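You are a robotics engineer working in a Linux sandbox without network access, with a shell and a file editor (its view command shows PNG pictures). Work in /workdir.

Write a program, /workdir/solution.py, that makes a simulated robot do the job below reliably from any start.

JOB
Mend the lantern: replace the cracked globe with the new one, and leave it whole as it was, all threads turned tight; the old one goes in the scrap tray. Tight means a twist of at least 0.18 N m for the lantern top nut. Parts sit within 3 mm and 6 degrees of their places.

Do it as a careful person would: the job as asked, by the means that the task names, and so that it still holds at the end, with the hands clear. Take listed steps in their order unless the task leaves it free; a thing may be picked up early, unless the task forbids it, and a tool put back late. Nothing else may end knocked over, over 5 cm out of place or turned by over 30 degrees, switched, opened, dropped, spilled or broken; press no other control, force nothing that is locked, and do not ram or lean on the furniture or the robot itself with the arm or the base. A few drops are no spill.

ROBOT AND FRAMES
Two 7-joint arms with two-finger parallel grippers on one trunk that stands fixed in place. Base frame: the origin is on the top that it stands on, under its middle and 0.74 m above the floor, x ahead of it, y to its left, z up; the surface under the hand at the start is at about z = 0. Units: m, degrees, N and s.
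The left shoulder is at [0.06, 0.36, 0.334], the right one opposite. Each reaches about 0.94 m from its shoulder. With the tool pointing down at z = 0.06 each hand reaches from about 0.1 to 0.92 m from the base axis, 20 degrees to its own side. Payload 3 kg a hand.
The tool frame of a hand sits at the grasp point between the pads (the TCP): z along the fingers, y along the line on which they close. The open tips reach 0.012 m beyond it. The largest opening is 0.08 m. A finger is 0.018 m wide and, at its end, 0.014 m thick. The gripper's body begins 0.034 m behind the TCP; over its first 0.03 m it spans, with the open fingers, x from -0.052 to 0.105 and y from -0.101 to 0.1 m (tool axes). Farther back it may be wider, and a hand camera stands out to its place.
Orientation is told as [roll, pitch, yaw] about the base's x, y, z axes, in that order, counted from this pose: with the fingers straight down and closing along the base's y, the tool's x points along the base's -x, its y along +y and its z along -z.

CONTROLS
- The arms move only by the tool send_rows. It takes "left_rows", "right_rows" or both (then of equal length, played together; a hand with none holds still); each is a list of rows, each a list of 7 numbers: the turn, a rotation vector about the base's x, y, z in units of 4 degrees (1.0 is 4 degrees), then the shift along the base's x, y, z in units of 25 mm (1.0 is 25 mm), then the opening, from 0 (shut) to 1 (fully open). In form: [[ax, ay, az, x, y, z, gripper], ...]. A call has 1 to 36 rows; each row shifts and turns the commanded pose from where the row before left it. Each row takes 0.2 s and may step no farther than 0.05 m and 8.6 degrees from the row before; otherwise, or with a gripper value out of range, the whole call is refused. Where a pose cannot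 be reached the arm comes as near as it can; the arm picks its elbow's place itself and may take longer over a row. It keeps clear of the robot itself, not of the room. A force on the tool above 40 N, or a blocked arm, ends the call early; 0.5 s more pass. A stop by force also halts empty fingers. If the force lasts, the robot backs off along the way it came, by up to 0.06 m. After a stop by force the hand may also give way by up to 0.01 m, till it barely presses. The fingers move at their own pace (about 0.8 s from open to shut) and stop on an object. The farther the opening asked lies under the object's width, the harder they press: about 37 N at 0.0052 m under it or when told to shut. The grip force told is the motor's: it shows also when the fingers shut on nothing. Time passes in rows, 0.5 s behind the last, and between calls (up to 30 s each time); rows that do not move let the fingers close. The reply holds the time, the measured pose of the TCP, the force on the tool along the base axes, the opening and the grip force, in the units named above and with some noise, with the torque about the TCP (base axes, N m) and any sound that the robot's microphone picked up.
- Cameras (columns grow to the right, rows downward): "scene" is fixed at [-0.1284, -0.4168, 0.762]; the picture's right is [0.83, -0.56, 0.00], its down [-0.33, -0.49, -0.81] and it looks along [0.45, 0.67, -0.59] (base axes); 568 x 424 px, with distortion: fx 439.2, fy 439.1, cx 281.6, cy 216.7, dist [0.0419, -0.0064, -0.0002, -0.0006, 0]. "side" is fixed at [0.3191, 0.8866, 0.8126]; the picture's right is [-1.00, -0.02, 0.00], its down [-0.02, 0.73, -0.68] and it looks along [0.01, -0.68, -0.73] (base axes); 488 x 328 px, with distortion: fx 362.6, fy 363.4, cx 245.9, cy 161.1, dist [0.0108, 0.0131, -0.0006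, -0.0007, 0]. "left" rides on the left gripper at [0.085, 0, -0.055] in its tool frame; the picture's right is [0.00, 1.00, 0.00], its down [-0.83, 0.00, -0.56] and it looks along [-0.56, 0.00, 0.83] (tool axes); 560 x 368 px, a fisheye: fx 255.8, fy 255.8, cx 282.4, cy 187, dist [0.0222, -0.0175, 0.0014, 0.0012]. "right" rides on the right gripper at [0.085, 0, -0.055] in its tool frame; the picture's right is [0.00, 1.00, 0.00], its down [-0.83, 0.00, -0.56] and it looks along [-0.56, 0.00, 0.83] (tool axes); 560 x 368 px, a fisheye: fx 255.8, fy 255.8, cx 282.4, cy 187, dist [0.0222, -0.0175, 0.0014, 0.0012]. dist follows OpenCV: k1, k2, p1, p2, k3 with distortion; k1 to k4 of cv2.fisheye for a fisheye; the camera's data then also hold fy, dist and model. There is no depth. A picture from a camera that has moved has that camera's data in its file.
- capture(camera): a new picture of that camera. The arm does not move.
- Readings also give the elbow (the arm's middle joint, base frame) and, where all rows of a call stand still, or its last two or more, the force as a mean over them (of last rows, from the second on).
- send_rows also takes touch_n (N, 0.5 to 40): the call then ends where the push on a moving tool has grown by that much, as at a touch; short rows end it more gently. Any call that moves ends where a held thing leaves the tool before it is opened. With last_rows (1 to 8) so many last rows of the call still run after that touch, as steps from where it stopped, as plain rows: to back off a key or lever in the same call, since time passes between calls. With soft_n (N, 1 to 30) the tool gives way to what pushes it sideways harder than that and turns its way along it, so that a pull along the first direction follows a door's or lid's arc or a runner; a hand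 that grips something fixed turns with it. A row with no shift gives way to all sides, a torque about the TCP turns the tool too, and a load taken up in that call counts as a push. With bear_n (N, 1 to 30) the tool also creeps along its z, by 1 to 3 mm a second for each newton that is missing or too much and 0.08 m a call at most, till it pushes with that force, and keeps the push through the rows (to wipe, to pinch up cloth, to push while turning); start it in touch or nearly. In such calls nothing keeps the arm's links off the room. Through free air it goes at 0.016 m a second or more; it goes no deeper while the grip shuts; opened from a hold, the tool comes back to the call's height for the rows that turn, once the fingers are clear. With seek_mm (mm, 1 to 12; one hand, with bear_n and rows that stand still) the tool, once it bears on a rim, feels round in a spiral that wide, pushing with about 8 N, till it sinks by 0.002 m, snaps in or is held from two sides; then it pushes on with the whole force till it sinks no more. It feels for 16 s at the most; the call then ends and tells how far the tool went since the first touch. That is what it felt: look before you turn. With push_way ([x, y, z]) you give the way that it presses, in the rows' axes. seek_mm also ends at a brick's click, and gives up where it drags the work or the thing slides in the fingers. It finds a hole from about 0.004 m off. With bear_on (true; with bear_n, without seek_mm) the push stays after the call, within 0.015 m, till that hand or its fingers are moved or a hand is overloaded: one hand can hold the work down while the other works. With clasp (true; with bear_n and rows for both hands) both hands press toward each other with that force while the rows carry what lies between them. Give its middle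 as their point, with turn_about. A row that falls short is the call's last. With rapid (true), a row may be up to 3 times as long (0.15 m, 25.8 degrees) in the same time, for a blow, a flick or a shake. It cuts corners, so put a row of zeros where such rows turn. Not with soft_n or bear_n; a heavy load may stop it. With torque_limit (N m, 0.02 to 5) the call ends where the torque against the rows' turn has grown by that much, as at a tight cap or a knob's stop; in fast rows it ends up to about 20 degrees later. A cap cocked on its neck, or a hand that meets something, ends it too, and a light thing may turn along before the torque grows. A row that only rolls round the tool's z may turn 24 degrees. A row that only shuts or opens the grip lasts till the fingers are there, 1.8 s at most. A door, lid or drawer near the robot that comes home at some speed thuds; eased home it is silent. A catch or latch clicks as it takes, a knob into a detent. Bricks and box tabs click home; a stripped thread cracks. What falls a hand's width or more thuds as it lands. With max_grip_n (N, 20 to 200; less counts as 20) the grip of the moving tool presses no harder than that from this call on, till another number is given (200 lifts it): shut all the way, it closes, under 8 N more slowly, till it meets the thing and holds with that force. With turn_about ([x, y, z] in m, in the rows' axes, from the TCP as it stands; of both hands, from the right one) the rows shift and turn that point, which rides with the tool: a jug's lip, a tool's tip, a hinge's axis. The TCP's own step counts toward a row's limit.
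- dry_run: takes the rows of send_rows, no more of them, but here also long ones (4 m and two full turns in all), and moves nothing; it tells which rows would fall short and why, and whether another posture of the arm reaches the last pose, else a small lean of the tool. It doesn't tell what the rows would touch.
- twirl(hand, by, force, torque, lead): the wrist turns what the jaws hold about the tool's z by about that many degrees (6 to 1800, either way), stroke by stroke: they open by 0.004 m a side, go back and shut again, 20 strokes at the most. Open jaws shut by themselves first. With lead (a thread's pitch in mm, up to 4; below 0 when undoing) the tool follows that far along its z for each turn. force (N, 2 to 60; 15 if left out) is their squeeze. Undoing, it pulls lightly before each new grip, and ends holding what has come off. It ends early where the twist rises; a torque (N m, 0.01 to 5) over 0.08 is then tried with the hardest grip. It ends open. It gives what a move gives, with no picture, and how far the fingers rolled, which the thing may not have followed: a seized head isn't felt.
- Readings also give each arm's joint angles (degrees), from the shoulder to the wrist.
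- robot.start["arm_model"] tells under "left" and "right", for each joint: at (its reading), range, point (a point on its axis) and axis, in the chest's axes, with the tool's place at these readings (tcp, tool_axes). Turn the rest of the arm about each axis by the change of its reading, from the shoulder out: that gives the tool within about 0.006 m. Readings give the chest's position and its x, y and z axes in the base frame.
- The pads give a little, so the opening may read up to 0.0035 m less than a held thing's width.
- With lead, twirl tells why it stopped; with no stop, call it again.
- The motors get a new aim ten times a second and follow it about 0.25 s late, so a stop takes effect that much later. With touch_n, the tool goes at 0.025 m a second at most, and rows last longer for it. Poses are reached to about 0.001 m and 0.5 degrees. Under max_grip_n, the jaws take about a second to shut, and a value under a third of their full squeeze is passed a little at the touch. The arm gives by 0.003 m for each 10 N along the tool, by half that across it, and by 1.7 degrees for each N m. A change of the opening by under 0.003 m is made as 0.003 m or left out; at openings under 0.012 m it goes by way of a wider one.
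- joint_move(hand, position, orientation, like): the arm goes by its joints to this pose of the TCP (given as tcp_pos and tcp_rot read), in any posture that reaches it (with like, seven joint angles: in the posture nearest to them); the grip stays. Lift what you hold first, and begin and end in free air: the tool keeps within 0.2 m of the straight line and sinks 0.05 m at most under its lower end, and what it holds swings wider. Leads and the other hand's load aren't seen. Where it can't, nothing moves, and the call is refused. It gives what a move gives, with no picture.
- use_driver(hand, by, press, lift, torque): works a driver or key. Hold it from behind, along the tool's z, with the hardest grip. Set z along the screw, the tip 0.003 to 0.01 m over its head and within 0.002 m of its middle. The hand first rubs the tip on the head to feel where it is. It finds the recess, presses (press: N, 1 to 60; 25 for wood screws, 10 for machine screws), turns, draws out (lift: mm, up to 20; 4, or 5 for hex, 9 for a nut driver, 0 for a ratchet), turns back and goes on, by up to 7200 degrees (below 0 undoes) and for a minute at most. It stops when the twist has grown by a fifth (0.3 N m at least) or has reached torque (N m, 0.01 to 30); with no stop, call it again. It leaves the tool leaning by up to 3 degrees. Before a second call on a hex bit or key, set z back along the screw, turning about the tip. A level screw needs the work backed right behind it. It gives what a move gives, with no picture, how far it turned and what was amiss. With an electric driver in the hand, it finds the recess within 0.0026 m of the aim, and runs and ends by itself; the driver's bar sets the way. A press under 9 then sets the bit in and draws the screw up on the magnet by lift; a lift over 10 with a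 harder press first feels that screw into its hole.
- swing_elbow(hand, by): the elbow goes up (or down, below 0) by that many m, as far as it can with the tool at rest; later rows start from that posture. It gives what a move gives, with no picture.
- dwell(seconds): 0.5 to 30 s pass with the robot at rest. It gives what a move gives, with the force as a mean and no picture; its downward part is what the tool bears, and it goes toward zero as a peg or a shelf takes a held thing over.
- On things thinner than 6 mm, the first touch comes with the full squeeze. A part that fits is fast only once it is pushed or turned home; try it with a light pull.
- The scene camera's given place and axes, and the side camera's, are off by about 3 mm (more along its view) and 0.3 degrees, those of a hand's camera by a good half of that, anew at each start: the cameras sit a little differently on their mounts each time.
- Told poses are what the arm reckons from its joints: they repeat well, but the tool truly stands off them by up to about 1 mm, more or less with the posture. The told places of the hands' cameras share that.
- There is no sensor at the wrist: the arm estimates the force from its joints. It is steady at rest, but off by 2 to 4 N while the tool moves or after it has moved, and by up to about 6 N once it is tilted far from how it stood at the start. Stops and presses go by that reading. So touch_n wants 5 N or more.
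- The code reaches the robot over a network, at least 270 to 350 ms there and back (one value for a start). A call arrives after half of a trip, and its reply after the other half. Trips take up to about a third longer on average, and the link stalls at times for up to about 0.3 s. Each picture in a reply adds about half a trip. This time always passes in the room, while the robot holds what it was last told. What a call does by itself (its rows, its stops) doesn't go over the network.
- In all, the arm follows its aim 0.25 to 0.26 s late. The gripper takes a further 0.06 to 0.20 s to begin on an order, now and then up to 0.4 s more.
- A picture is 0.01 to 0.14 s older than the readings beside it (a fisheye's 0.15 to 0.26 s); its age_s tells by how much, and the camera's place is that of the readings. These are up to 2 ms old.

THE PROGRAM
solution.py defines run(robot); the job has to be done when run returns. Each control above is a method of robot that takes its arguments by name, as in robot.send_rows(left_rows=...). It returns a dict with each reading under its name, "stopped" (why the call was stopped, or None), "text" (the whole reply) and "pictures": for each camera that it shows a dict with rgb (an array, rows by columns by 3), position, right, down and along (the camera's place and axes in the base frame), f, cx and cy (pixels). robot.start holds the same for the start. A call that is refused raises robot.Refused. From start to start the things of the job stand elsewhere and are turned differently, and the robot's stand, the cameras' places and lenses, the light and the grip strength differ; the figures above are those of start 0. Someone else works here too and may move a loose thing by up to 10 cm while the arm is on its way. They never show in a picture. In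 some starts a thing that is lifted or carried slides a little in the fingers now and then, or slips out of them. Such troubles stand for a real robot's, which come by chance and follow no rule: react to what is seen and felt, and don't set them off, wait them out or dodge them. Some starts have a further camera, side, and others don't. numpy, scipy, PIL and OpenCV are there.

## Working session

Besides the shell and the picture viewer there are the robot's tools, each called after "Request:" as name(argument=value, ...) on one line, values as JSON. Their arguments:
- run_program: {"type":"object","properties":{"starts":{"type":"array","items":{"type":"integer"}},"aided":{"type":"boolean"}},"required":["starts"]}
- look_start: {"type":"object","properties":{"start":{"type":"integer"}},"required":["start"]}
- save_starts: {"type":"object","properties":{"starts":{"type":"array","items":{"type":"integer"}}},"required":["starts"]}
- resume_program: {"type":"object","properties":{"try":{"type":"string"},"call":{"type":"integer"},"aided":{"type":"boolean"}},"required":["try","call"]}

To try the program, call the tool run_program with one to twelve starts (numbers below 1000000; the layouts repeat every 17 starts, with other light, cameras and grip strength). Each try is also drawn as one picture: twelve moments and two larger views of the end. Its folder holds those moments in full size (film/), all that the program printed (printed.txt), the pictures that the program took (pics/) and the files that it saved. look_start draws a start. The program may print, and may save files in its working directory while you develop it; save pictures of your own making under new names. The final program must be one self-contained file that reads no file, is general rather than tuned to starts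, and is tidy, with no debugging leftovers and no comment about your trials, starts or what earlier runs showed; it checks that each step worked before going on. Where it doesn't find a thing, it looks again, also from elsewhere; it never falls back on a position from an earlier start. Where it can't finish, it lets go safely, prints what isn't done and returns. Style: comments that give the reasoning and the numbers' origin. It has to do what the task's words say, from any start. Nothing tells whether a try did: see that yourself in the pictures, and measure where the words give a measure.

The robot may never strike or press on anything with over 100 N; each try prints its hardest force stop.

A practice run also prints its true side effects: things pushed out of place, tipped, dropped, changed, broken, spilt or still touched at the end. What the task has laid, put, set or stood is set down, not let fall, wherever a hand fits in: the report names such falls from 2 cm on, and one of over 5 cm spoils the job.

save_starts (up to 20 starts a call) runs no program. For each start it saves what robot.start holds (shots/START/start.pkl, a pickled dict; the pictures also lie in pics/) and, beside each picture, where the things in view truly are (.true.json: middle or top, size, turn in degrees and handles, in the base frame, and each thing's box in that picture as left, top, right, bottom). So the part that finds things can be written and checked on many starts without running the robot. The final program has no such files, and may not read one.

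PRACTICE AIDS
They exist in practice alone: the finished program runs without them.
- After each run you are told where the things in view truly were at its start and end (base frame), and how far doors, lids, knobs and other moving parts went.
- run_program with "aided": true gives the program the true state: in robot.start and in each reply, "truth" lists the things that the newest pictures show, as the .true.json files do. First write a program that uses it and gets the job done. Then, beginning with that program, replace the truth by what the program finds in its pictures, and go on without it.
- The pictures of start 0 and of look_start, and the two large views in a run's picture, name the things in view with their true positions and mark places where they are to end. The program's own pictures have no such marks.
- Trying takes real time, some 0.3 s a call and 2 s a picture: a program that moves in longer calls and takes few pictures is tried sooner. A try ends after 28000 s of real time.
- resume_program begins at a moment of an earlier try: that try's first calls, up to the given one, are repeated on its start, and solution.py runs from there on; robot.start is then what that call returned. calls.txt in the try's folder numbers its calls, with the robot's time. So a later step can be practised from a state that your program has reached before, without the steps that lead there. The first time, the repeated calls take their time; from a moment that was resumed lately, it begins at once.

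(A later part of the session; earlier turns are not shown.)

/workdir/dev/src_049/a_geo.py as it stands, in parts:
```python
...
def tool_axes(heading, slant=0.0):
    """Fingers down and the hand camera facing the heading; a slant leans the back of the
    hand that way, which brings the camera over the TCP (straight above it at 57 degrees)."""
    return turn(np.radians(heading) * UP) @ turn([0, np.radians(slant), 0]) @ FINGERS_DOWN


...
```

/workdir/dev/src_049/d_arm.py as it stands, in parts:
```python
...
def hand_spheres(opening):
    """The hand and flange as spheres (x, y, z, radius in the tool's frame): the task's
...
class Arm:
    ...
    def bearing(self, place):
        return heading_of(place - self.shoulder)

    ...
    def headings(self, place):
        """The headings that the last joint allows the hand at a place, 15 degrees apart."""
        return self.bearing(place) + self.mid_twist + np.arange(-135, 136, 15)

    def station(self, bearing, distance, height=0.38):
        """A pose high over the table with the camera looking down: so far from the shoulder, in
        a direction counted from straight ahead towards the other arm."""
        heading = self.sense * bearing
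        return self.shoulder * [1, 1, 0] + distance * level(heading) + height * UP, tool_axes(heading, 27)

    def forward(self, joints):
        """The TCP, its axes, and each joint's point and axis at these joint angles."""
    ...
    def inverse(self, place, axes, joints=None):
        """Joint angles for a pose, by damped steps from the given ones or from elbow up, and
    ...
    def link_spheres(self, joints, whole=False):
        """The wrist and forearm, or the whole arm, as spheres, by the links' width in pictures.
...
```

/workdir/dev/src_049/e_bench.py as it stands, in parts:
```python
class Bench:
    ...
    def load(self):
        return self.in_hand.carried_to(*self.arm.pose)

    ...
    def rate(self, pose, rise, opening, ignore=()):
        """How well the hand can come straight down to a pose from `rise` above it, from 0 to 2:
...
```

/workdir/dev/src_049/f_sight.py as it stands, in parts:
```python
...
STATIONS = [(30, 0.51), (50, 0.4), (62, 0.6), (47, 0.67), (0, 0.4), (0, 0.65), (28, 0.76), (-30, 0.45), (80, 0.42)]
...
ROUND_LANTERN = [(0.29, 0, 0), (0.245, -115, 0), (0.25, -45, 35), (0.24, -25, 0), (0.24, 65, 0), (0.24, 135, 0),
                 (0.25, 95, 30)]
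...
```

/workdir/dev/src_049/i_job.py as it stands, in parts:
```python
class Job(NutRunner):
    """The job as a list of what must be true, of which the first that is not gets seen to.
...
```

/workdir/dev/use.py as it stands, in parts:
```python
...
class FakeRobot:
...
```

Request:
run_program(starts=[1059,1060,1061,1062,1063,1064,1065,1066,1067,1068,1069,1070])

```text
start 1059: the program ran to its end; ended at 1282 s after 855 calls; force stops 0; side effects: none; picture: runs/050_start1059/film.png
truly, at the start (base frame, m): gas lantern base middle [0.548, 0.17, 0.099], turned 25.0 degrees; new globe middle [0.406, 0.009, 0.035], turned 64.0 degrees; vent ring middle [0.548, 0.17, 0.152], turned 25.0 degrees; lantern hood middle [0.548, 0.17, 0.174], turned 25.0 degrees; lantern top nut middle [0.548, 0.17, 0.193], turned 25.0 degrees; cracked globe middle [0.548, 0.17, 0.112], turned 25.0 degrees; scrap tray top [0.38, 0.31, 0.004], turned 90.0 degrees; scrap tray middle [0.38, 0.31, 0.015], turned 90.0 degrees
truly, at the end (base frame, m): gas lantern base middle [0.547, 0.176, 0.099], turned 25.0 degrees; new globe middle [0.546, 0.176, 0.112], turned 84.0 degrees; vent ring middle [0.546, 0.176, 0.151], turned 27.0 degrees; lantern hood middle [0.547, 0.176, 0.174], turned 26.0 degrees; lantern top nut middle [0.547, 0.176, 0.193], turned -24.0 degrees; cracked globe middle [0.378, 0.296, 0.039], turned 120.0 degrees; scrap tray top [0.38, 0.31, 0.004], turned 90.0 degrees; scrap tray middle [0.38, 0.31, 0.015], turned 90.0 degrees
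Trying again: the right hand finds no clear way to [0.38 0.3  0.06].
Trying again: the left hand finds no clear way to [ 0.55 -0.29  0.03].
The nut is tight: it stood a twist of 0.25 and then of 0.25 N m.
Trying again: the right hand finds no clear way to [0.38 0.3  0.06].
Done: the lantern is whole with the new globe, and the old globe is in the tray.

start 1060: the program ran to its end; ended at 1282 s after 831 calls; force stops 0; side effects: none; picture: runs/050_start1060/film.png
truly, at the start (base frame, m): gas lantern base middle [0.197, 0.097, 0.099], turned -111.0 degrees; new globe middle [0.283, 0.17, 0.035], turned -72.0 degrees; lantern hood middle [0.197, 0.097, 0.174], turned -111.0 degrees; lantern top nut middle [0.197, 0.097, 0.193], turned -111.0 degrees; cracked globe middle [0.197, 0.097, 0.112], turned -111.0 degrees; scrap tray top [0.32, -0.11, 0.004], turned -90.0 degrees; leaflet middle [0.61, 0.366, 0.133], turned -100.0 degrees; scrap tray middle [0.32, -0.11, 0.015], turned -90.0 degrees
truly, at the end (base frame, m): gas lantern base middle [0.211, 0.11, 0.099], turned -107.0 degrees; new globe middle [0.211, 0.11, 0.112], turned -73.0 degrees; lantern hood middle [0.211, 0.11, 0.174], turned -61.0 degrees; lantern top nut middle [0.211, 0.11, 0.193], turned -97.0 degrees; cracked globe middle [0.318, -0.111, 0.039], turned -128.0 degrees; scrap tray top [0.32, -0.11, 0.004], turned -90.0 degrees; scrap tray middle [0.32, -0.11, 0.015], turned -90.0 degrees
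Trying again: the ring is not where it was.
The nut is tight: it stood a twist of 0.31 and then of 0.31 N m.
Done: the lantern is whole with the new globe, and the old globe is in the tray.

start 1061: the program ran to its end; ended at 1316 s after 824 calls; force stops 0; side effects: none; picture: runs/050_start1061/film.png
truly, at the start (base frame, m): gas lantern base middle [0.3, 0.071, 0.099], turned -43.0 degrees; new globe middle [0.272, 0.202, 0.035], turned -60.0 degrees; lantern hood middle [0.3, 0.071, 0.174], turned -43.0 degrees; lantern top nut middle [0.3, 0.071, 0.193], turned -43.0 degrees; cracked globe middle [0.3, 0.071, 0.112], turned -43.0 degrees; scrap tray top [0.27, -0.16, 0.004], turned -90.0 degrees; leaflet middle [0.529, 0.247, 0.133], turned -89.0 degrees; potted parsley middle [0.63, -0.477, 0.121], turned -69.0 degrees; scrap tray middle [0.27, -0.16, 0.015], turned -90.0 degrees
truly, at the end (base frame, m): gas lantern base middle [0.307, 0.094, 0.099], turned -33.0 degrees; new globe middle [0.307, 0.094, 0.112], turned -84.0 degrees; lantern hood middle [0.307, 0.094, 0.174], turned -29.0 degrees; lantern top nut middle [0.307, 0.094, 0.193], turned 172.0 degrees; cracked globe middle [0.272, -0.159, 0.039], turned -80.0 degrees; scrap tray top [0.27, -0.16, 0.004], turned -90.0 degrees; leaflet middle [0.529, 0.247, 0.133], turned -89.0 degrees; scrap tray middle [0.27, -0.16, 0.015], turned -90.0 degrees
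Trying again: the nut slipped out of the fingers.
Trying again: the nut slipped out of the fingers.
The nut is tight: it stood a twist of 0.34 and then of 0.36 N m.
Done: the lantern is whole with the new globe, and the old globe is in the tray.

start 1062: the program ran to its end; ended at 1345 s after 891 calls; force stops 0; side effects: none; picture: runs/050_start1062/film.png
truly, at the start (base frame, m): gas lantern base middle [0.269, 0.07, 0.099], turned -158.0 degrees; new globe middle [0.436, 0.154, 0.035], turned -110.0 degrees; vent ring middle [0.269, 0.07, 0.152], turned -158.0 degrees; lantern hood middle [0.269, 0.07, 0.174], turned -158.0 degrees; lantern top nut middle [0.269, 0.07, 0.193], turned -158.0 degrees; cracked globe middle [0.269, 0.07, 0.112], turned -158.0 degrees; scrap tray top [0.32, -0.21, 0.004], turned -90.0 degrees; leaflet middle [0.63, 0.301, 0.133], turned -101.0 degrees
truly, at the end (base frame, m): gas lantern base middle [0.271, 0.07, 0.099], turned -157.0 degrees; new globe middle [0.271, 0.069, 0.112], turned -140.0 degrees; vent ring middle [0.272, 0.069, 0.151], turned -111.0 degrees; lantern hood middle [0.272, 0.069, 0.174], turned -171.0 degrees; lantern top nut middle [0.271, 0.07, 0.193], turned -170.0 degrees; cracked globe middle [0.319, -0.21, 0.039], turned 81.0 degrees; scrap tray top [0.32, -0.21, 0.004], turned -90.0 degrees; scrap tray middle [0.32, -0.21, 0.015], turned -90.0 degrees
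Trying again: the old globe slipped out of the fingers.
Trying again: the new globe is not where it was.
The nut is tight: it stood a twist of 0.42 and then of 0.34 N m.
Done: the lantern is whole with the new globe, and the old globe is in the tray.

start 1063: the program ran to its end; ended at 1253 s after 825 calls; force stops 0; side effects: none; picture: runs/050_start1063/film.png
truly, at the start (base frame, m): gas lantern base middle [0.273, 0.08, 0.099], turned -138.0 degrees; new globe middle [0.383, 0.065, 0.035], turned -108.0 degrees; vent ring middle [0.273, 0.08, 0.152], turned -138.0 degrees; lantern hood middle [0.273, 0.08, 0.174], turned -138.0 degrees; lantern top nut middle [0.273, 0.08, 0.193], turned -138.0 degrees; cracked globe middle [0.273, 0.08, 0.112], turned -138.0 degrees; scrap tray top [0.255, -0.147, 0.004], turned 62.0 degrees; leaflet middle [0.62, 0.203, 0.133], turned -104.0 degrees
truly, at the end (base frame, m): gas lantern base middle [0.284, 0.084, 0.099], turned -133.0 degrees; new globe middle [0.284, 0.084, 0.112], turned -107.0 degrees; vent ring middle [0.284, 0.084, 0.151], turned -122.0 degrees; lantern hood middle [0.284, 0.084, 0.174], turned -133.0 degrees; lantern top nut middle [0.284, 0.084, 0.193], turned 176.0 degrees; cracked globe middle [0.254, -0.146, 0.039], turned -99.0 degrees; scrap tray top [0.255, -0.147, 0.004], turned 62.0 degrees; scrap tray middle [0.255, -0.147, 0.015], turned 62.0 degrees; leaflet middle [0.62, 0.203, 0.133], turned -104.0 degrees
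Trying again: the ring slipped out of the fingers.
Trying again: the ring is not where it was.
The nut is tight: it stood a twist of 0.26 and then of 0.40 N m.
Done: the lantern is whole with the new globe, and the old globe is in the tray.

start 1064: the program ran to its end; ended at 1015 s after 642 calls; force stops 0; side effects: none; picture: runs/050_start1064/film.png
truly, at the start (base frame, m): gas lantern base middle [0.309, 0.141, 0.099], turned -71.0 degrees; new globe middle [0.245, 0.342, 0.035], turned -81.0 degrees; lantern hood middle [0.309, 0.141, 0.174], turned -71.0 degrees; lantern top nut middle [0.309, 0.141, 0.193], turned -71.0 degrees; cracked globe middle [0.309, 0.141, 0.112], turned -71.0 degrees; scrap tray top [0.27, -0.06, 0.004], turned -90.0 degrees; leaflet middle [0.611, 0.326, 0.133], turned -90.0 degrees
truly, at the end (base frame, m): gas lantern base middle [0.32, 0.145, 0.099], turned -77.0 degrees; new globe middle [0.321, 0.145, 0.112], turned -102.0 degrees; lantern hood middle [0.321, 0.145, 0.174], turned 0.0 degrees; lantern top nut middle [0.32, 0.145, 0.193], turned -118.0 degrees; cracked globe middle [0.271, -0.06, 0.039], turned -107.0 degrees; scrap tray top [0.27, -0.06, 0.004], turned -90.0 degrees; scrap tray middle [0.27, -0.06, 0.015], turned -90.0 degrees; leaflet middle [0.611, 0.326, 0.133], turned -90.0 degrees
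The nut is tight: it stood a twist of 0.26 and then of 0.45 N m.
Done: the lantern is whole with the new globe, and the old globe is in the tray.

start 1065: the program ran to its end; ended at 1205 s after 798 calls; force stops 0; side effects: none; picture: runs/050_start1065/film.png
truly, at the start (base frame, m): gas lantern base middle [0.376, 0.183, 0.099], turned -49.0 degrees; new globe middle [0.415, 0.283, 0.035], turned -75.0 degrees; vent ring middle [0.376, 0.183, 0.152], turned -49.0 degrees; lantern hood middle [0.376, 0.183, 0.174], turned -49.0 degrees; lantern top nut middle [0.376, 0.183, 0.193], turned -49.0 degrees; cracked globe middle [0.376, 0.183, 0.112], turned -49.0 degrees; scrap tray top [0.32, -0.06, 0.004], turned -90.0 degrees; leaflet middle [0.623, 0.268, 0.133], turned -85.0 degrees
truly, at the end (base frame, m): gas lantern base middle [0.379, 0.183, 0.099], turned -51.0 degrees; new globe middle [0.38, 0.182, 0.112], turned -33.0 degrees; vent ring middle [0.38, 0.182, 0.151], turned -126.0 degrees; lantern hood middle [0.38, 0.182, 0.174], turned -51.0 degrees; lantern top nut middle [0.379, 0.183, 0.193], turned 159.0 degrees; cracked globe middle [0.322, -0.062, 0.039], turned -150.0 degrees; scrap tray top [0.32, -0.06, 0.004], turned -90.0 degrees; leaflet middle [0.623, 0.268, 0.133], turned -85.0 degrees; scrap tray middle [0.32, -0.06, 0.015], turned -90.0 degrees
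The nut is tight: it stood a twist of 0.28 and then of 0.33 N m.
Done: the lantern is whole with the new globe, and the old globe is in the tray.

start 1066: the program ran to its end; ended at 1470 s after 968 calls; force stops 0; side effects: none; picture: runs/050_start1066/film.png
truly, at the start (base frame, m): gas lantern base middle [0.194, 0.135, 0.099], turned -149.0 degrees; new globe middle [0.486, 0.175, 0.028], turned -11.0 degrees; vent ring middle [0.194, 0.135, 0.152], turned -150.0 degrees; lantern hood middle [0.194, 0.135, 0.175], turned -149.0 degrees; lantern top nut middle [0.194, 0.135, 0.193], turned -149.0 degrees; cracked globe middle [0.194, 0.135, 0.112], turned -150.0 degrees; scrap tray top [0.27, -0.16, 0.004], turned -90.0 degrees
truly, at the end (base frame, m): gas lantern base middle [0.2, 0.137, 0.099], turned -154.0 degrees; new globe middle [0.2, 0.137, 0.112], turned 51.0 degrees; lantern hood middle [0.2, 0.137, 0.174], turned -149.0 degrees; lantern top nut middle [0.2, 0.137, 0.193], turned -173.0 degrees; cracked globe middle [0.269, -0.162, 0.039], turned -162.0 degrees; scrap tray top [0.27, -0.16, 0.004], turned -90.0 degrees; scrap tray middle [0.27, -0.16, 0.015], turned -90.0 degrees
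Trying again: the hood slipped out of the fingers.
Trying again: the ring slipped out of the fingers.
Trying again: the nut slipped out of the fingers.
The nut is tight: it stood a twist of 0.38 and then of 0.58 N m.
Done: the lantern is whole with the new globe, and the old globe is in the tray.

start 1067: the program ran to its end; ended at 1197 s after 765 calls; force stops 0; side effects: none; picture: runs/050_start1067/film.png
truly, at the start (base frame, m): gas lantern base middle [0.202, 0.092, 0.099], turned -93.0 degrees; new globe middle [0.295, 0.15, 0.035], turned -65.0 degrees; lantern hood middle [0.202, 0.092, 0.174], turned -93.0 degrees; lantern top nut middle [0.202, 0.092, 0.193], turned -93.0 degrees; cracked globe middle [0.202, 0.092, 0.112], turned -93.0 degrees; scrap tray top [0.352, -0.135, 0.004], turned 110.0 degrees; leaflet middle [0.561, 0.239, 0.133], turned -70.0 degrees
truly, at the end (base frame, m): gas lantern base middle [0.2, 0.095, 0.099], turned -95.0 degrees; new globe middle [0.2, 0.095, 0.112], turned -78.0 degrees; vent ring middle [0.201, 0.095, 0.151], turned -65.0 degrees; lantern hood middle [0.201, 0.095, 0.174], turned -94.0 degrees; lantern top nut middle [0.2, 0.095, 0.193], turned -111.0 degrees; cracked globe middle [0.352, -0.134, 0.039], turned -125.0 degrees; scrap tray top [0.352, -0.135, 0.004], turned 110.0 degrees; scrap tray middle [0.352, -0.135, 0.015], turned 110.0 degrees; leaflet middle [0.561, 0.239, 0.133], turned -70.0 degrees
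Trying again: the nut is not where it was.
The nut is tight: it stood a twist of 0.28 and then of 0.57 N m.
Done: the lantern is whole with the new globe, and the old globe is in the tray.

start 1068: the program ran to its end; ended at 1312 s after 857 calls; force stops 0; side effects: none; picture: runs/050_start1068/film.png
truly, at the start (base frame, m): gas lantern base middle [0.236, 0.13, 0.099], turned -114.0 degrees; new globe middle [0.267, 0.216, 0.035], turned -122.0 degrees; vent ring middle [0.236, 0.13, 0.152], turned -114.0 degrees; lantern hood middle [0.236, 0.13, 0.174], turned -114.0 degrees; lantern top nut middle [0.236, 0.13, 0.193], turned -114.0 degrees; cracked globe middle [0.236, 0.13, 0.112], turned -114.0 degrees; scrap tray top [0.22, -0.21, 0.004], turned -90.0 degrees; leaflet middle [0.516, 0.277, 0.133], turned -98.0 degrees; leaflet middle [0.881, 0.0, 0.133], turned 90.0 degrees
truly, at the end (base frame, m): gas lantern base middle [0.236, 0.137, 0.099], turned -111.0 degrees; new globe middle [0.235, 0.138, 0.112], turned 176.0 degrees; vent ring middle [0.235, 0.138, 0.151], turned -126.0 degrees; lantern hood middle [0.236, 0.137, 0.174], turned -89.0 degrees; lantern top nut middle [0.236, 0.137, 0.193], turned 148.0 degrees; cracked globe middle [0.221, -0.209, 0.039], turned -60.0 degrees; scrap tray top [0.22, -0.21, 0.004], turned -90.0 degrees; leaflet middle [0.516, 0.277, 0.133], turned -98.0 degrees
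Trying again: the hood is not where it was.
The nut is tight: it stood a twist of 0.30 and then of 0.32 N m.
Done: the lantern is whole with the new globe, and the old globe is in the tray.

start 1069: the program ran to its end; ended at 1246 s after 772 calls; force stops 0; side effects: none; picture: runs/050_start1069/film.png
truly, at the start (base frame, m): gas lantern base middle [0.268, 0.079, 0.099], turned -134.0 degrees; new globe middle [0.382, 0.15, 0.035], turned -93.0 degrees; vent ring middle [0.268, 0.079, 0.152], turned -134.0 degrees; lantern hood middle [0.268, 0.079, 0.174], turned -134.0 degrees; lantern top nut middle [0.268, 0.079, 0.193], turned -134.0 degrees; cracked globe middle [0.268, 0.079, 0.112], turned -134.0 degrees; scrap tray top [0.316, -0.192, 0.004], turned -92.0 degrees; leaflet middle [0.651, 0.21, 0.133], turned -98.0 degrees
truly, at the end (base frame, m): gas lantern base middle [0.267, 0.087, 0.099], turned -134.0 degrees; new globe middle [0.267, 0.087, 0.112], turned -107.0 degrees; lantern hood middle [0.267, 0.087, 0.174], turned -132.0 degrees; lantern top nut middle [0.267, 0.087, 0.193], turned -162.0 degrees; cracked globe middle [0.315, -0.194, 0.039], turned -128.0 degrees; scrap tray top [0.316, -0.192, 0.004], turned -92.0 degrees; scrap tray middle [0.316, -0.192, 0.015], turned -92.0 degrees
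The nut is tight: it stood a twist of 0.27 and then of 0.49 N m.
Done: the lantern is whole with the new globe, and the old globe is in the tray.

start 1070: the program ran to its end; ended at 1184 s after 786 calls; force stops 0; side effects: none; picture: runs/050_start1070/film.png
truly, at the start (base frame, m): gas lantern base middle [0.319, 0.116, 0.099], turned -140.0 degrees; new globe middle [0.41, 0.209, 0.035], turned -98.0 degrees; lantern hood middle [0.319, 0.116, 0.174], turned -140.0 degrees; lantern top nut middle [0.319, 0.116, 0.193], turned -140.0 degrees; cracked globe middle [0.319, 0.116, 0.112], turned -140.0 degrees; scrap tray top [0.32, -0.21, 0.004], turned -90.0 degrees; leaflet middle [0.666, 0.193, 0.133], turned -92.0 degrees
truly, at the end (base frame, m): gas lantern base middle [0.322, 0.116, 0.099], turned -140.0 degrees; new globe middle [0.323, 0.116, 0.112], turned -111.0 degrees; lantern hood middle [0.322, 0.115, 0.174], turned -110.0 degrees; lantern top nut middle [0.322, 0.116, 0.193], turned -142.0 degrees; cracked globe middle [0.322, -0.207, 0.039], turned -125.0 degrees; scrap tray top [0.32, -0.21, 0.004], turned -90.0 degrees; leaflet middle [0.666, 0.193, 0.133], turned -92.0 degrees; scrap tray middle [0.32, -0.21, 0.015], turned -90.0 degrees
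The nut is tight: it stood a twist of 0.30 and then of 0.26 N m.
Done: the lantern is whole with the new globe, and the old globe is in the tray.
```

```bash
cd /workdir; cat > dev/ends.py <<'E'
import cv2,glob,sys,numpy as np
ims=[]
for r in sorted(glob.glob(f'/workdir/runs/{sys.argv[1]}_start*')):
    im=cv2.imread(r+'/film.png')[600:,40:600]; im=cv2.resize(im,(520,371)); cv2.putText(im,r[-4:],(5,25),0,0.8,(0,0,255),2); ims.append(im)
while len(ims)%3: ims.append(ims[0]*0)
cv2.imwrite('/workdir/dev/a.png',np.vstack([np.hstack(ims[i:i+3]) for i in range(0,len(ims),3)]))
E
python3 dev/ends.py 050
```

```text
(no output)
```

View /workdir/dev/a.png

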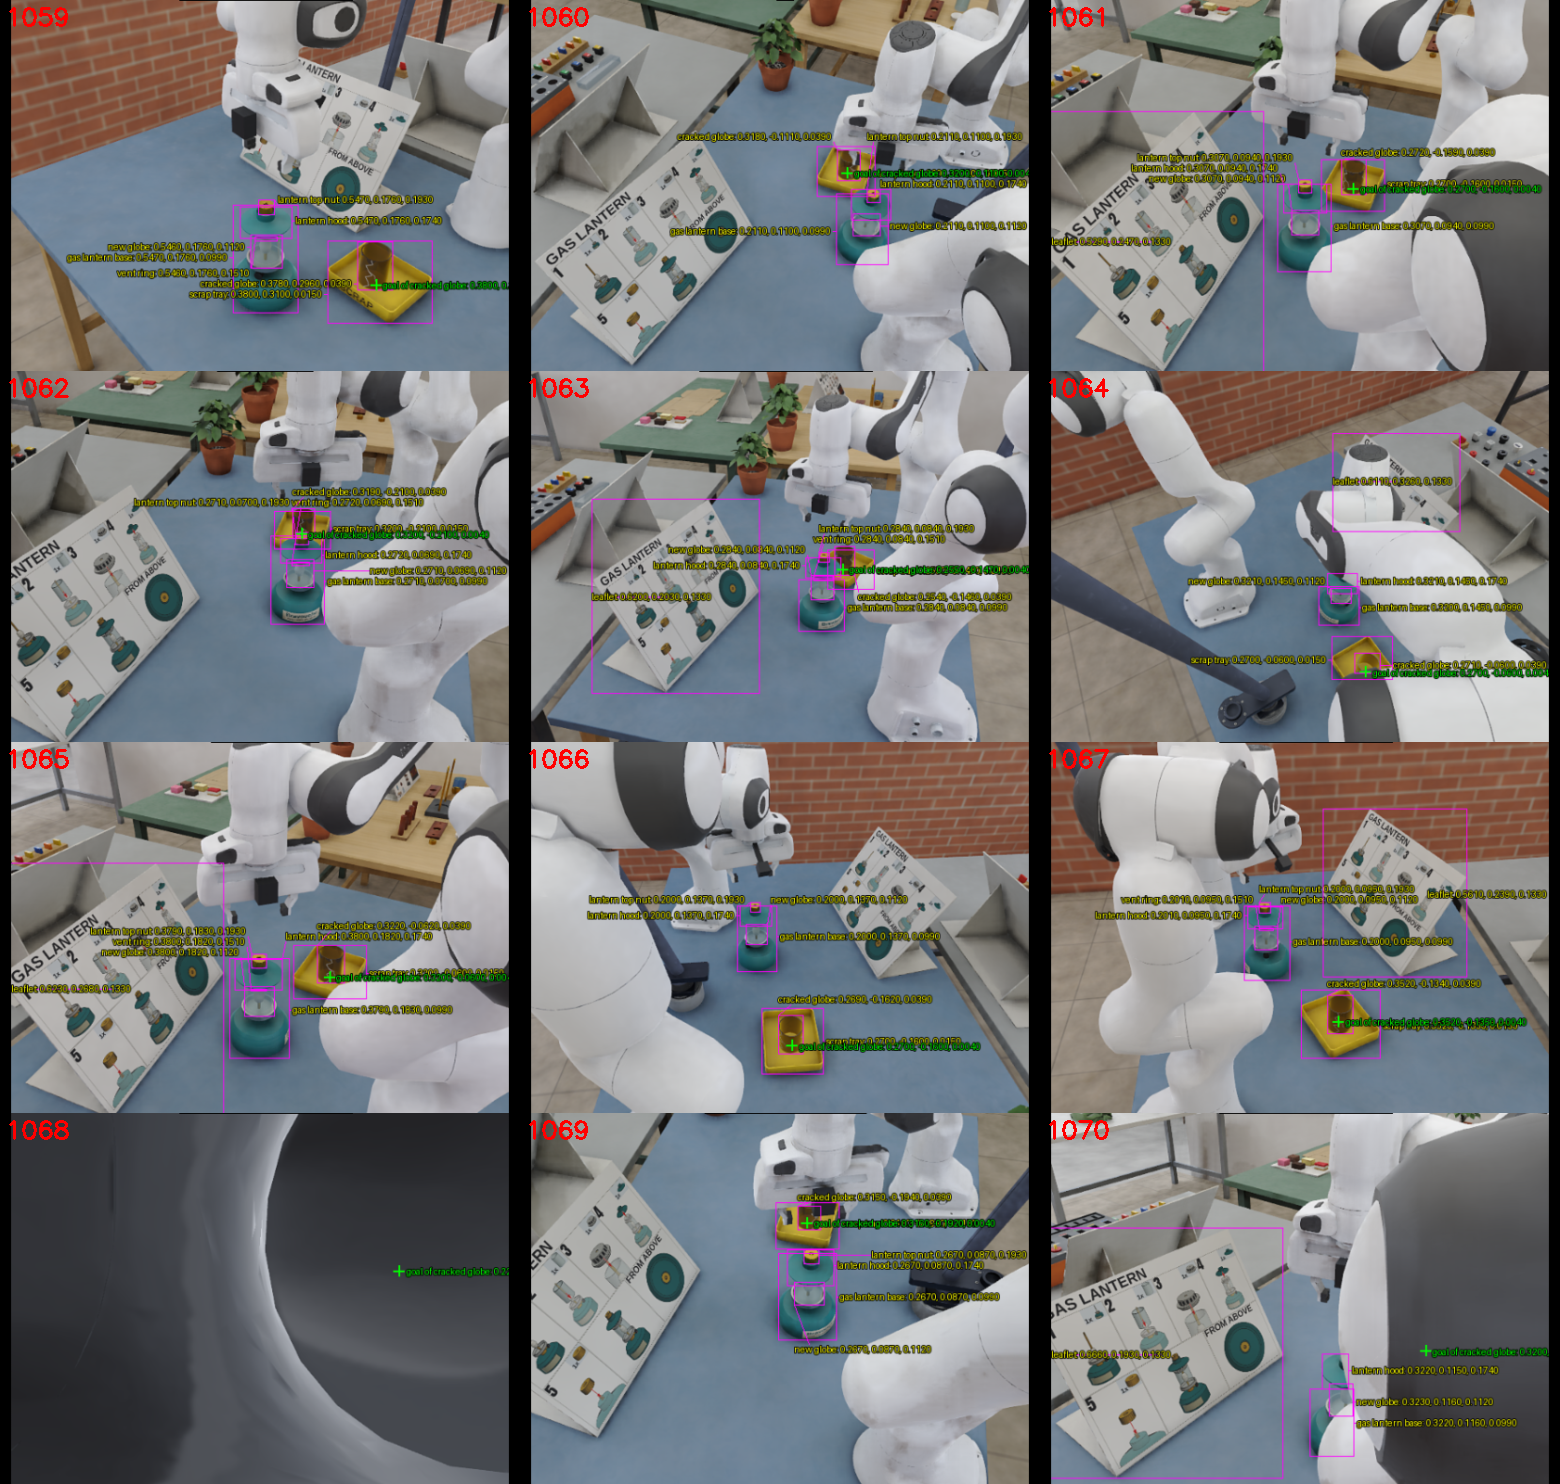

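```bash
cd /workdir; cat > dev/t82.py <<'E'
exec(open('/workdir/dev/use.py').read())
import json
j=Job(FakeRobot(pickle.load(open('/workdir/shots/0/start.pkl','rb'))))
S={a.side:a.link_spheres(np.radians([-120,20,0,30,0,130,0]),whole=True) for a in (j.arm,j.other)}
for a in (j.arm,j.other): print(a.side,'parked tcp',a.forward(np.radians([-120,20,0,30,0,130,0]))[0],'elbow',a.forward(np.radians([-120,20,0,30,0,130,0]))[2][[3,5]])
out=[]
for f in sorted(glob.glob('/workdir/runs/0[45]*/pics/000_s*.json')):
    p=np.array(json.load(open(f))['position']); out.append((min(np.linalg.norm(s[:,:3]-p,axis=1).min() for s in S.values()),f.split('/')[3],f[-10:-5],p))
for o in sorted(out,key=lambda o:o[0])[:12]: print('%.3f'%o[0],*o[1:])
P=np.array([o[3] for o in out]); print(P.min(0),P.max(0))
E
python3 dev/t82.py
```

```text
left parked tcp [-0.2   0.81  0.71] elbow [[-0.03  0.52  0.6 ]
 [-0.15  0.73  0.91]]
right parked tcp [-0.2  -0.81  0.71] elbow [[-0.03 -0.52  0.6 ]
 [-0.15 -0.73  0.91]]
0.053 050_start1068 scene [-0.05  0.66  0.83]
0.064 042_start1014 scene [-0.04  0.7   0.79]
0.097 048_start1056 _side [0.01 0.7  0.85]
0.097 049_start1056 _side [0.01 0.7  0.85]
0.120 042_start1019 scene [-0.03  0.71  0.7 ]
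0.123 050_start1070 scene [0.01 0.68 0.68]
0.135 047_start1044 _side [-0.01  0.71  0.69]
0.138 043_start1034 scene [0.03 0.77 0.8 ]
0.139 048_start1057 _side [0.04 0.76 0.93]
0.140 042_start1022 _side [0.04 0.67 0.89]
0.168 050_start1061 scene [0.06 0.71 0.75]
0.182 048_start1053 scene [0.09 0.66 0.78]
[-0.38 -1.25  0.57] [1.25 1.44 1.29]
```

View /workdir/runs/050_start1068/film.png

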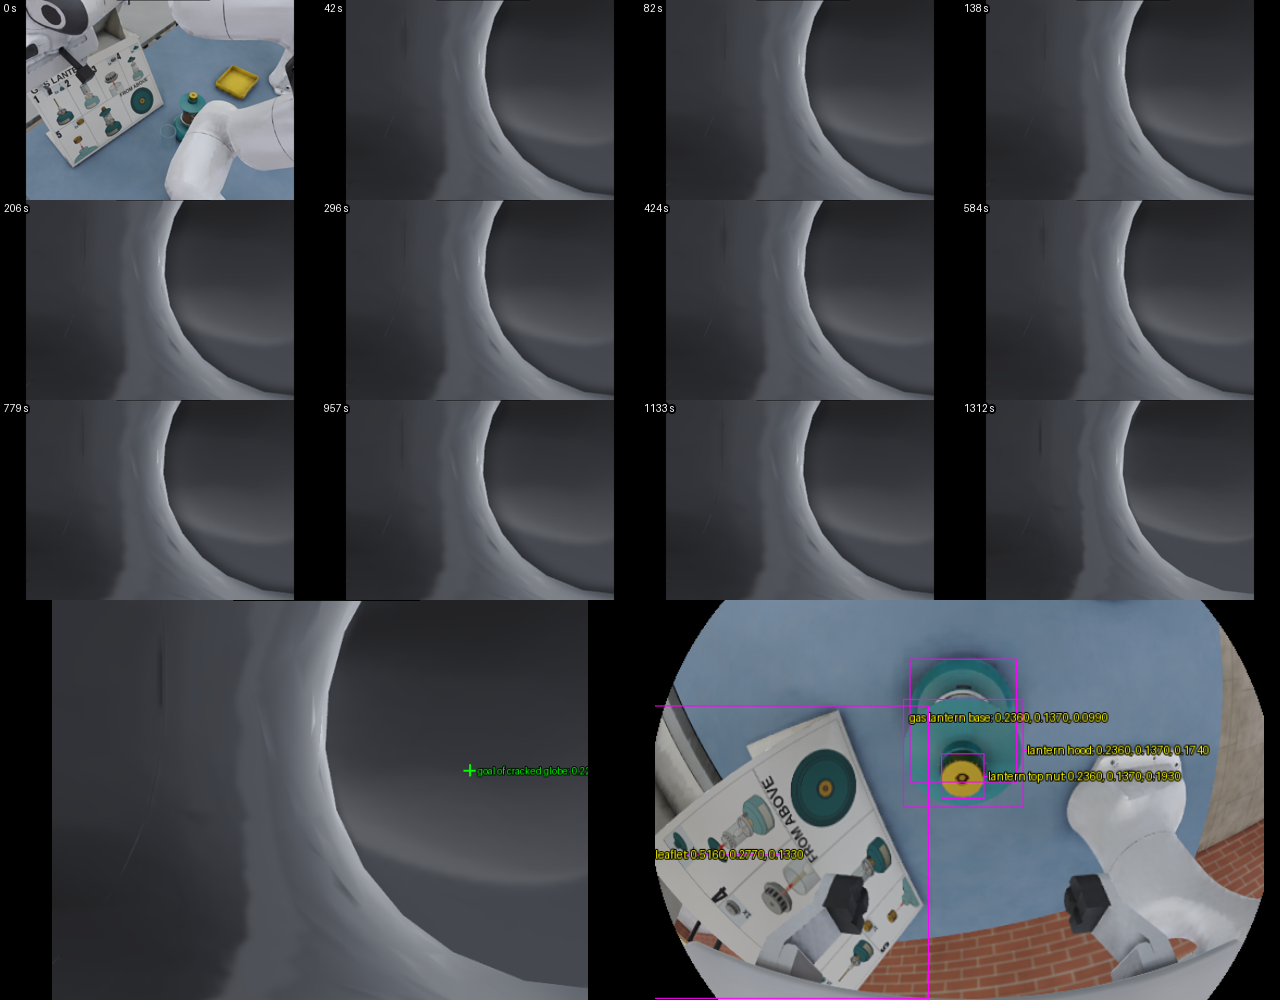

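```bash
cd /workdir; cat > dev/t83.py <<'E'
exec(open('/workdir/dev/use.py').read())
import json,collections
j=Job(FakeRobot(pickle.load(open('/workdir/shots/0/start.pkl','rb'))))
print(np.degrees(j.arm.limits).T)
cams={}
for f in sorted(glob.glob('/workdir/runs/*/pics/000_s*.json')):
    cams.setdefault(f.split('/')[3].split('start')[1],{})[f[-10:-5]]=np.array(json.load(open(f))['position'])
print(len(cams))
def spheres(a,q):
    p,ax,_,_=a.forward(q); h=hand_spheres(0.08)
    return np.vstack([a.link_spheres(q,whole=True),np.column_stack([p+h[:,:3]@ax.T,h[:,3]])])
for a in (j.arm,j.other):
    q0=a.inverse(*a.station(-15,0.42,0.42))[0]; print(a.side,np.degrees(q0).round())
    P=[(b,l,e) for l,e in ((20,30),(0,30),(0,15)) for b in (-120,-90,-60,-30)]
    S={p:np.vstack([spheres(a,q) for q in np.linspace(q0,np.radians([p[0],p[1],0,p[2],0,130,0]),14)]) for p in P}
    gap=lambda s,c:min((np.linalg.norm(s[:,:3]-x,axis=1)-s[:,3]).min() for x in c.values())
    print(P)
    n=0
    for k,c in cams.items():
        g=np.array([gap(S[p],c) for p in P])
        if g[0]<0.05: n+=1; print(k,'start %d'%(gap(spheres(a,q0),c)*1e3),(g*1e3).round().astype(int))
    print(n)
E
python3 dev/t83.py; grep -h joint_move runs/049_start1049/log.txt | cut -c1-300
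```

```text
[[-164.  -99. -164.    6. -164.  -33. -209.]
 [ 164.   99.  164.  174.  164.  179.  119.]]
181
left [-15.  -7.  -0. 111.  -0. 103.  -0.]
[(-120, 20, 30), (-90, 20, 30), (-60, 20, 30), (-30, 20, 30), (-120, 0, 30), (-90, 0, 30), (-60, 0, 30), (-30, 0, 30), (-120, 0, 15), (-90, 0, 15), (-60, 0, 15), (-30, 0, 15)]
0 start 393 [-41 -17  21 212  55  80 130 251  65  93 154 264]
2 start 309 [-23   1 169 308   0  18 143 239  28  58 152 237]
14 start 380 [  9  34 160 328  37 120 236 354  91 172 277 361]
6 start 423 [-44 -48 159 349  -9  26 135 301   6  64 173 296]
8 start 337 [-35 -74   5 198 -21 -16  31 177 -26  -6  65 194]
9 start 333 [-12  -6  22 245   3  45 138 270  20  80 171 285]
35 start 380 [-34 -11  18 207  51  75 127 251  62  86 153 265]
36 start 422 [  4  19 195 373  89 170 286 400 138 221 326 403]
38 start 369 [-37 -69  25 232 -40 -17  55 201 -19   4  90 219]
40 start 433 [-67  -6 198 379   2  56 177 343  26 101 214 336]
42 start 349 [-37 -37 146 309 -16   2 123 269  -9  51 156 273]
43 start 293 [-40   4  12 182 -37 -11  60 198 -21   7  96 214]
45 start 306 [ -1   6 162 298   2  16 126 225  16  41 130 223]
52 start 349 [  1 -32 -31 164 -22   0  48 159  -7  18  62 173]
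54 start 444 [-41 -27 142 347   8  46 143 300  33  75 179 304]
57 start 451 [-51 -24  78 346  51  90 183 333  74 121 220 349]
58 start 213 [-41 -45 -27  24 -32 -33 -20  64 -32 -24  -3  78]
59 start 351 [-21 -42 123 293 -17 -15  98 261 -17  26 135 254]
60 start 251 [ 49   9 -54  50 -21 -39 -33  27 -43 -33 -28  41]
61 start 307 [ 35   5  97 246 -26  -4  50 184  -3  11  68 180]
62 start 274 [-53  71 215 275  86 146 204 262 119 174 211 256]
63 start 357 [-28  -8 175 333 -18   3 144 281  -9  60 168 283]
66 start 302 [-27 -17  39 207 -17 -12  73 217 -13  16 113 236]
68 start 378 [  0 -49  89 276 -21 -25  58 222 -22  -1  96 219]
76 start 358 [ -9  23 162 311  19  98 213 325  60 151 253 332]
78 start 391 [ 11  30 224 374  18 109 232 355  69 163 272 358]
71 start 419 [ 18 -34  96 299 -27  -4  75 234 -13  26 107 229]
74 start 369 [ 40  44 101 317 116 153 233 363 134 181 263 366]
75 start 268 [-42 -17  41 198   3  46 109 221  27  65 149 228]
79 start 260 [-10  55 180 260 122 156 200 251 151 176 210 251]
82 start 346 [-46 -28 159 317 -11  12 138 272  -2  65 168 276]
83 start 320 [ 15  -5  55 242 -16  32 134 271   8  72 169 289]
84 start 267 [-36  31 176 268  95 138 194 252 127 171 206 250]
93 start 351 [-41 -64  31 226 -32 -21  50 200 -38 -13  86 218]
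94 start 321 [  7  25 148 290  35  96 210 287  77 149 249 293]
95 start 367 [-41   1 186 345 -15  52 177 310  16 105 212 314]
96 start 279 [ -4  12 155 279 -16  47 140 213  17  66 149 209]
204 start 384 [-25 -66  54 259 -30 -21  62 214 -20   9  98 227]
206 start 320 [-43 -56 131 285  -2   9 117 245  18  50 149 250]
208 start 392 [-38 -32  -8 259  18  53 131 274  35  75 164 290]
210 start 419 [-26 -57 111 313 -16  13 101 260   7  37 137 261]
211 start 220 [-18 -19  -1  47  21  41  61 114  31  55  71 120]
212 start 334 [ 44  -5  -4 187 -50 -23 -14 130 -33 -33  14 143]
213 start 278 [ -3 -39 -32 156 -51  -6  -1 137 -21  -2  35 156]
214 start 410 [ -7 -21  94 330  14  75 186 337  48 119 227 357]
215 start 316 [ 12  35 200 253  89 173 289 268 142 224 300 264]
218 start 363 [-15   1 118 293 -24  27 140 293   0  74 183 308]
219 start 291 [-40 -48 105 256  -9  34 118 224  28  64 155 231]
220 start 333 [-36 -13  91 259  -8  12 125 270   0  62 165 284]
221 start 355 [-19  -4  30 270  59  87 166 247  78 115 155 152]
222 start 393 [ -7 -19 -19 230  -3  33  84 217  21  47 112 232]
223 start 347 [-41   3 171 323   6  61 184 303  27 119 224 308]
227 start 420 [-48 -41 179 361 -24  22 138 309   7  63 172 293]
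228 start 304 [  9  36 179 302  77 139 230 285 117 193 244 287]
229 start 359 [-32 -30 104 285 -24  -9 103 262 -16  36 144 269]
236 start 285 [-24 -25 109 254  30  73 168 243  73 116 199 248]
238 start 393 [-44   1 190 359 -17  38 167 321   2  89 200 319]
240 start 324 [ 11 -20 115 272 -15  -4  74 219   3   9  99 214]
241 start 450 [ 21 -18 142 344 -27  29 112 277  14  54 144 262]
244 start 483 [-13   7 157 410  90 149 259 411 118 191 298 430]
1001 start 320 [  7  57 131 259  31 100 208 304  77 147 242 309]
1002 start 344 [ 29  77 206 329  77 161 273 326 134 216 288 326]
1005 start 288 [-24 -25 133 275 -21  32 130 220  24  62 150 222]
1010 start 309 [-15  14 162 300  46  92 207 277  72 146 237 279]
1011 start 407 [-15  -1 129 345  40 114 226 373  85 160 265 384]
1013 start 428 [ -1  35 266 410  95 186 305 405 145 240 347 408]
1014 start 300 [-39  29 185 301  44  77 199 268  62 130 218 266]
1017 start 251 [  7  21 142 235  37 113 227 248  83 163 252 249]
1018 start 316 [-63 -49  63 237  -2   5  92 239   7  36 133 254]
1019 start 279 [ -9  31 168 280  97 151 209 265 135 189 223 266]
1022 start 303 [ 20  -2 128 269 -22   8  87 203  -1  14  94 206]
1026 start 433 [-13 -33 148 364  18  80 196 352  55 124 238 366]
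1027 start 210 [-11 -33 -32  57 -60 -45 -17  49 -59 -24 -23  65]
1028 start 359 [  4  11 127 301   5  72 188 326  47 124 229 332]
1029 start 279 [-71 -63  20 189  18  18  68 201   1  27 107 219]
1030 start 423 [-18  18 118 358  82 141 245 385 111 182 281 402]
1031 start 312 [ -4  14 123 248  23  76 190 268  55 128 228 266]
1034 start 354 [-44 -10 161 320  -6  45 167 300   7 103 209 307]
1035 start 339 [ 10  59 158 292  43 121 234 318  96 172 273 322]
1036 start 304 [ -4  20  61 236  -4  43 144 271  13  86 177 285]
1039 start 360 [ 11  19 105 294  -5  71 182 325  36 119 220 332]
1040 start 504 [ -2  24 127 394  96 137 232 380 117 169 268 397]
1043 start 453 [-18  -2  61 327  69 100 190 335  82 132 223 351]
1044 start 281 [  1  30 162 281 100 152 211 266 135 192 226 266]
1046 start 293 [-59 -64  53 220   5  23  81 221  13  30 122 228]
1047 start 485 [ 24  72 191 424 142 210 317 461 180 254 355 474]
1051 start 366 [ -5  14  85 297  20  78 185 328  47 124 224 344]
1053 start 230 [-35 -50  54 196   1  46 101 172  30  71 121 179]
1056 start 313 [-31 -22 154 298  -3   8 133 241  22  52 150 242]
1057 start 403 [ -9 -44 156 334 -30   4 103 276 -14  27 134 255]
1060 start 403 [ 19 -42  64 272 -40  -3  59 210 -24  16  90 214]
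1061 start 277 [-28 -33  94 240  23  70 159 232  62 109 187 238]
1062 start 390 [ -6  -9  82 310   2  63 173 322  40 106 212 341]
1065 start 337 [ -3  17 147 293  29  91 206 303  59 145 246 310]
1068 start 286 [-27  54 198 286  20  74 174 248  57 107 190 238]
1069 start 278 [ 12 -23 -22 157 -39  -8   1 127 -34   5  27 143]
1070 start 240 [ -8   9 125 239 101 137 173 223 126 155 184 223]
97
right [-15.  -7.   0. 111.  -0. 103.  -0.]
[(-120, 20, 30), (-90, 20, 30), (-60, 20, 30), (-30, 20, 30), (-120, 0, 30), (-90, 0, 30), (-60, 0, 30), (-30, 0, 30), (-120, 0, 15), (-90, 0, 15), (-60, 0, 15), (-30, 0, 15)]
4 start 140 [-27 -13  10  85   9   4  41 106  -7  21  54 118]
13 start 160 [ 29  12 -15  33 -41 -63 -34  46 -69 -59 -14  54]
14 start 156 [-23   1  -6  83 -15 -13  -3  83 -13 -11  10  94]
29 start 141 [-44 -25 -37  78   8  35  75 123  26  52  89 128]
46 start 182 [-29 -18   5 121  42  70 113 164  58  88 127 168]
57 start 130 [ 25   8 -24 -31 -19 -46 -51   5 -38 -51 -41  12]
70 start 58 [  9  -5 -33 -31   9   4 -20 -39   7   1 -28 -48]
72 start 143 [-18 -22 -23  90 -53 -29  17  83 -38 -10  35  89]
81 start 563 [ 32  59 172 422 153 186 263 405 172 208 295 420]
89 start 193 [ 27  17  35 146  90 120 150 181 108 138 154 181]
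239 start 171 [ 45  24 -13  22 -21 -59 -43  34 -47 -48 -25  42]
242 start 159 [-57 -44 -12 108 -15  17  65 123   5  38  82 129]
1002 start 208 [-16 -30  69 190  68 105 137 186  90 121 150 186]
1016 start 189 [-62 -53  21 150   1  38  90 147  25  60 108 153]
1039 start 43 [43 43 35 12 43 43 35 21 43 43 33 18]
1051 start 57 [-13 -24 -24  -8 -11  -1   3  30 -12  -2  10  33]
1054 start 373 [  9 -34  -2 171  15  57 103 200  39  84 117 213]
1058 start 161 [-49 -33  -2 120  -1  31  81 129  18  52  97 135]
1065 start -23 [-24 -24 -36 -36 -24 -24 -24 -24 -24 -24 -24 -24]
1066 start 122 [-43 -43 -31  54 -48 -24  18  75 -32  -5  32  80]
1067 start 476 [-12 -39 116 340  51  99 160 301  81 110 191 316]
1069 start 173 [ 34   9 -26 -13 -28 -63 -48 -24 -55 -54 -36 -14]
1070 start 129 [-42 -75 -53   7 -23 -28 -46 -11 -16 -31 -24   2]
23
7 t8.7 joint_move l 0  [-0.1974, 0.8058, 0.7056] [-0.1, 0.1, 119.8] F [0.7, -0.7, 2.2] Mz 0.27 w 0.0801 0.0 q [-116, 20, -8, 30, 4, 130, -1] 
135 t191.3 joint_move r 0  [0.5096, -0.3599, 0.4498] [-0.6, 27.1, -0.4] F [0.8, -2.3, 0.8] Mz -0.08 w 0.0423 0.0 q [-23, -2, 23, 101, 0, 108, 0] 
175 t272.9 joint_move r 0  [0.5091, -0.3595, 0.4502] [-0.2, 26.9, -0.2] F [0.7, -0.6, 0.8] Mz 0.0 w 0.0417 0.1 q [-23, -2, 23, 101, 0, 108, 0] 
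199 t322.3 joint_move r 0  [0.508, -0.3605, 0.4504] [-0.2, 27.4, -0.2] F [2.6, -1.4, 0.9] Mz -0.06 w 0.0423 0.1 q [-24, -2, 24, 100, 0, 109, 0] 
224 t371.5 joint_move r 0  [0.5092, -0.3602, 0.45] [-0.4, 26.9, -0.1] F [1.0, -2.0, 1.3] Mz -0.19 w 0.0417 0.1 q [-22, -2, 22, 101, 0, 108, 0] 
248 t419.5 joint_move r 0  [0.5095, -0.3583, 0.4504] [-0.3, 27.2, -0.1] F [1.2, -0.8, 0.5] Mz -0.02 w 0.0423 0.2 q [-25, -2, 25, 100, 0, 108, 0] 
287 t499.2 joint_move r 0  [0.509, -0.3611, 0.45] [-0.1, 27.0, -0.1] F [2.0, -1.6, 0.7] Mz -0.09 w 0.0423 0.1 q [-22, -2, 21, 101, 0, 108, -1] 
509 t823.0 joint_move r 0  [0.5095, -0.3586, 0.4507] [0.0, 27.1, 0.1] F [0.7, 0.0, 1.7] Mz -0.04 w 0.0801 0.1 q [-7, -2, 8, 100, 0, 108, 0] 
```

```bash
cd /workdir; cat > dev/t84.py <<'E'
exec(open('/workdir/dev/use.py').read())
j=Job(FakeRobot(pickle.load(open('/workdir/shots/0/start.pkl','rb')))); j.arm,j.other=j.other,j.arm
j.room.solid[:]=False; j.room.solid[-1,0,0]=True
P=[(-120,20,30),(-60,20,30),(-45,20,30),(-60,0,30),(-30,20,30),(-30,0,30)]
def setp(p): j.other.readings['left_joint angles']=[p[0],p[1],0,p[2],0,130,0]
print(P)
for nm,z,sl in (('nut on lantern',0.2,0),('globe on lantern',0.135,45),('globe on table',0.058,45),('hood on table',0.025,0)):
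    print(nm)
    for xy in ([(0.194,0.135),(0.236,0.16),(0.33,0.21),(0.38,0.2),(0.3,0.28)] if 'lantern' in nm else [(0.123,0.197),(0.21,0.18),(0.27,0.22),(0.245,0.342),(0.41,0.28),(0.35,0.35),(0.3,0.42)]):
        out=[]
        for p in P:
            setp(p); pl=np.r_[xy,z]; out.append(sum(j.rate((pl,tool_axes(h,sl)),0.08,0.08)>0 for h in j.arm.headings(pl)))
        print('  ',xy,*out)
print('stations')
for p in P:
    setp(p); print(p,[int(j.rate(j.arm.station(*s),0,0.08)>0) for s in STATIONS],[int(j.rate((np.array([0.194,0.135,h]),tool_axes(j.arm.bearing(np.array([0.194,0.135,0]))+j.arm.mid_twist+t,s)),0,0.08)>0) for h,t,s in ROUND_LANTERN])
E
python3 dev/t84.py
```

```text
[(-120, 20, 30), (-60, 20, 30), (-45, 20, 30), (-60, 0, 30), (-30, 20, 30), (-30, 0, 30)]
nut on lantern
   (0.194, 0.135) 19 19 19 19 19 19
   (0.236, 0.16) 19 19 19 19 19 19
   (0.33, 0.21) 19 19 19 19 19 19
   (0.38, 0.2) 19 19 19 19 19 19
   (0.3, 0.28) 19 19 19 19 17 19
globe on lantern
   (0.194, 0.135) 11 11 11 11 10 11
   (0.236, 0.16) 10 10 10 10 10 10
   (0.33, 0.21) 13 13 13 13 12 13
   (0.38, 0.2) 16 16 16 16 12 15
   (0.3, 0.28) 7 7 7 7 7 7
globe on table
   (0.123, 0.197) 1 1 1 1 1 1
   (0.21, 0.18) 6 6 6 6 6 6
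   (0.27, 0.22) 9 9 9 9 9 9
   (0.245, 0.342) 2 2 2 2 2 2
   (0.41, 0.28) 9 9 9 9 9 9
   (0.35, 0.35) 4 4 4 4 4 4
   (0.3, 0.42) 1 1 1 1 1 1
hood on table
   (0.123, 0.197) 5 5 5 5 5 5
   (0.21, 0.18) 19 19 19 19 19 19
   (0.27, 0.22) 19 19 19 19 19 19
   (0.245, 0.342) 0 0 0 0 0 0
   (0.41, 0.28) 19 19 19 19 19 19
   (0.35, 0.35) 19 19 19 19 19 19
   (0.3, 0.42) 0 0 0 0 0 0
stations
(-120, 20, 30) [1, 1, 1, 0, 1, 1, 0, 1, 1] [1, 1, 1, 1, 1, 1, 1]
(-60, 20, 30) [1, 1, 1, 0, 1, 1, 0, 1, 1] [1, 1, 1, 1, 1, 1, 1]
(-45, 20, 30) [1, 1, 1, 0, 1, 1, 0, 1, 1] [1, 1, 1, 1, 1, 1, 1]
(-60, 0, 30) [1, 1, 1, 0, 1, 1, 0, 1, 1] [1, 1, 1, 1, 1, 1, 1]
(-30, 20, 30) [1, 1, 1, 0, 1, 1, 0, 1, 1] [1, 1, 0, 1, 1, 1, 1]
(-30, 0, 30) [1, 1, 1, 0, 1, 1, 0, 1, 1] [1, 1, 1, 1, 1, 1, 1]
```

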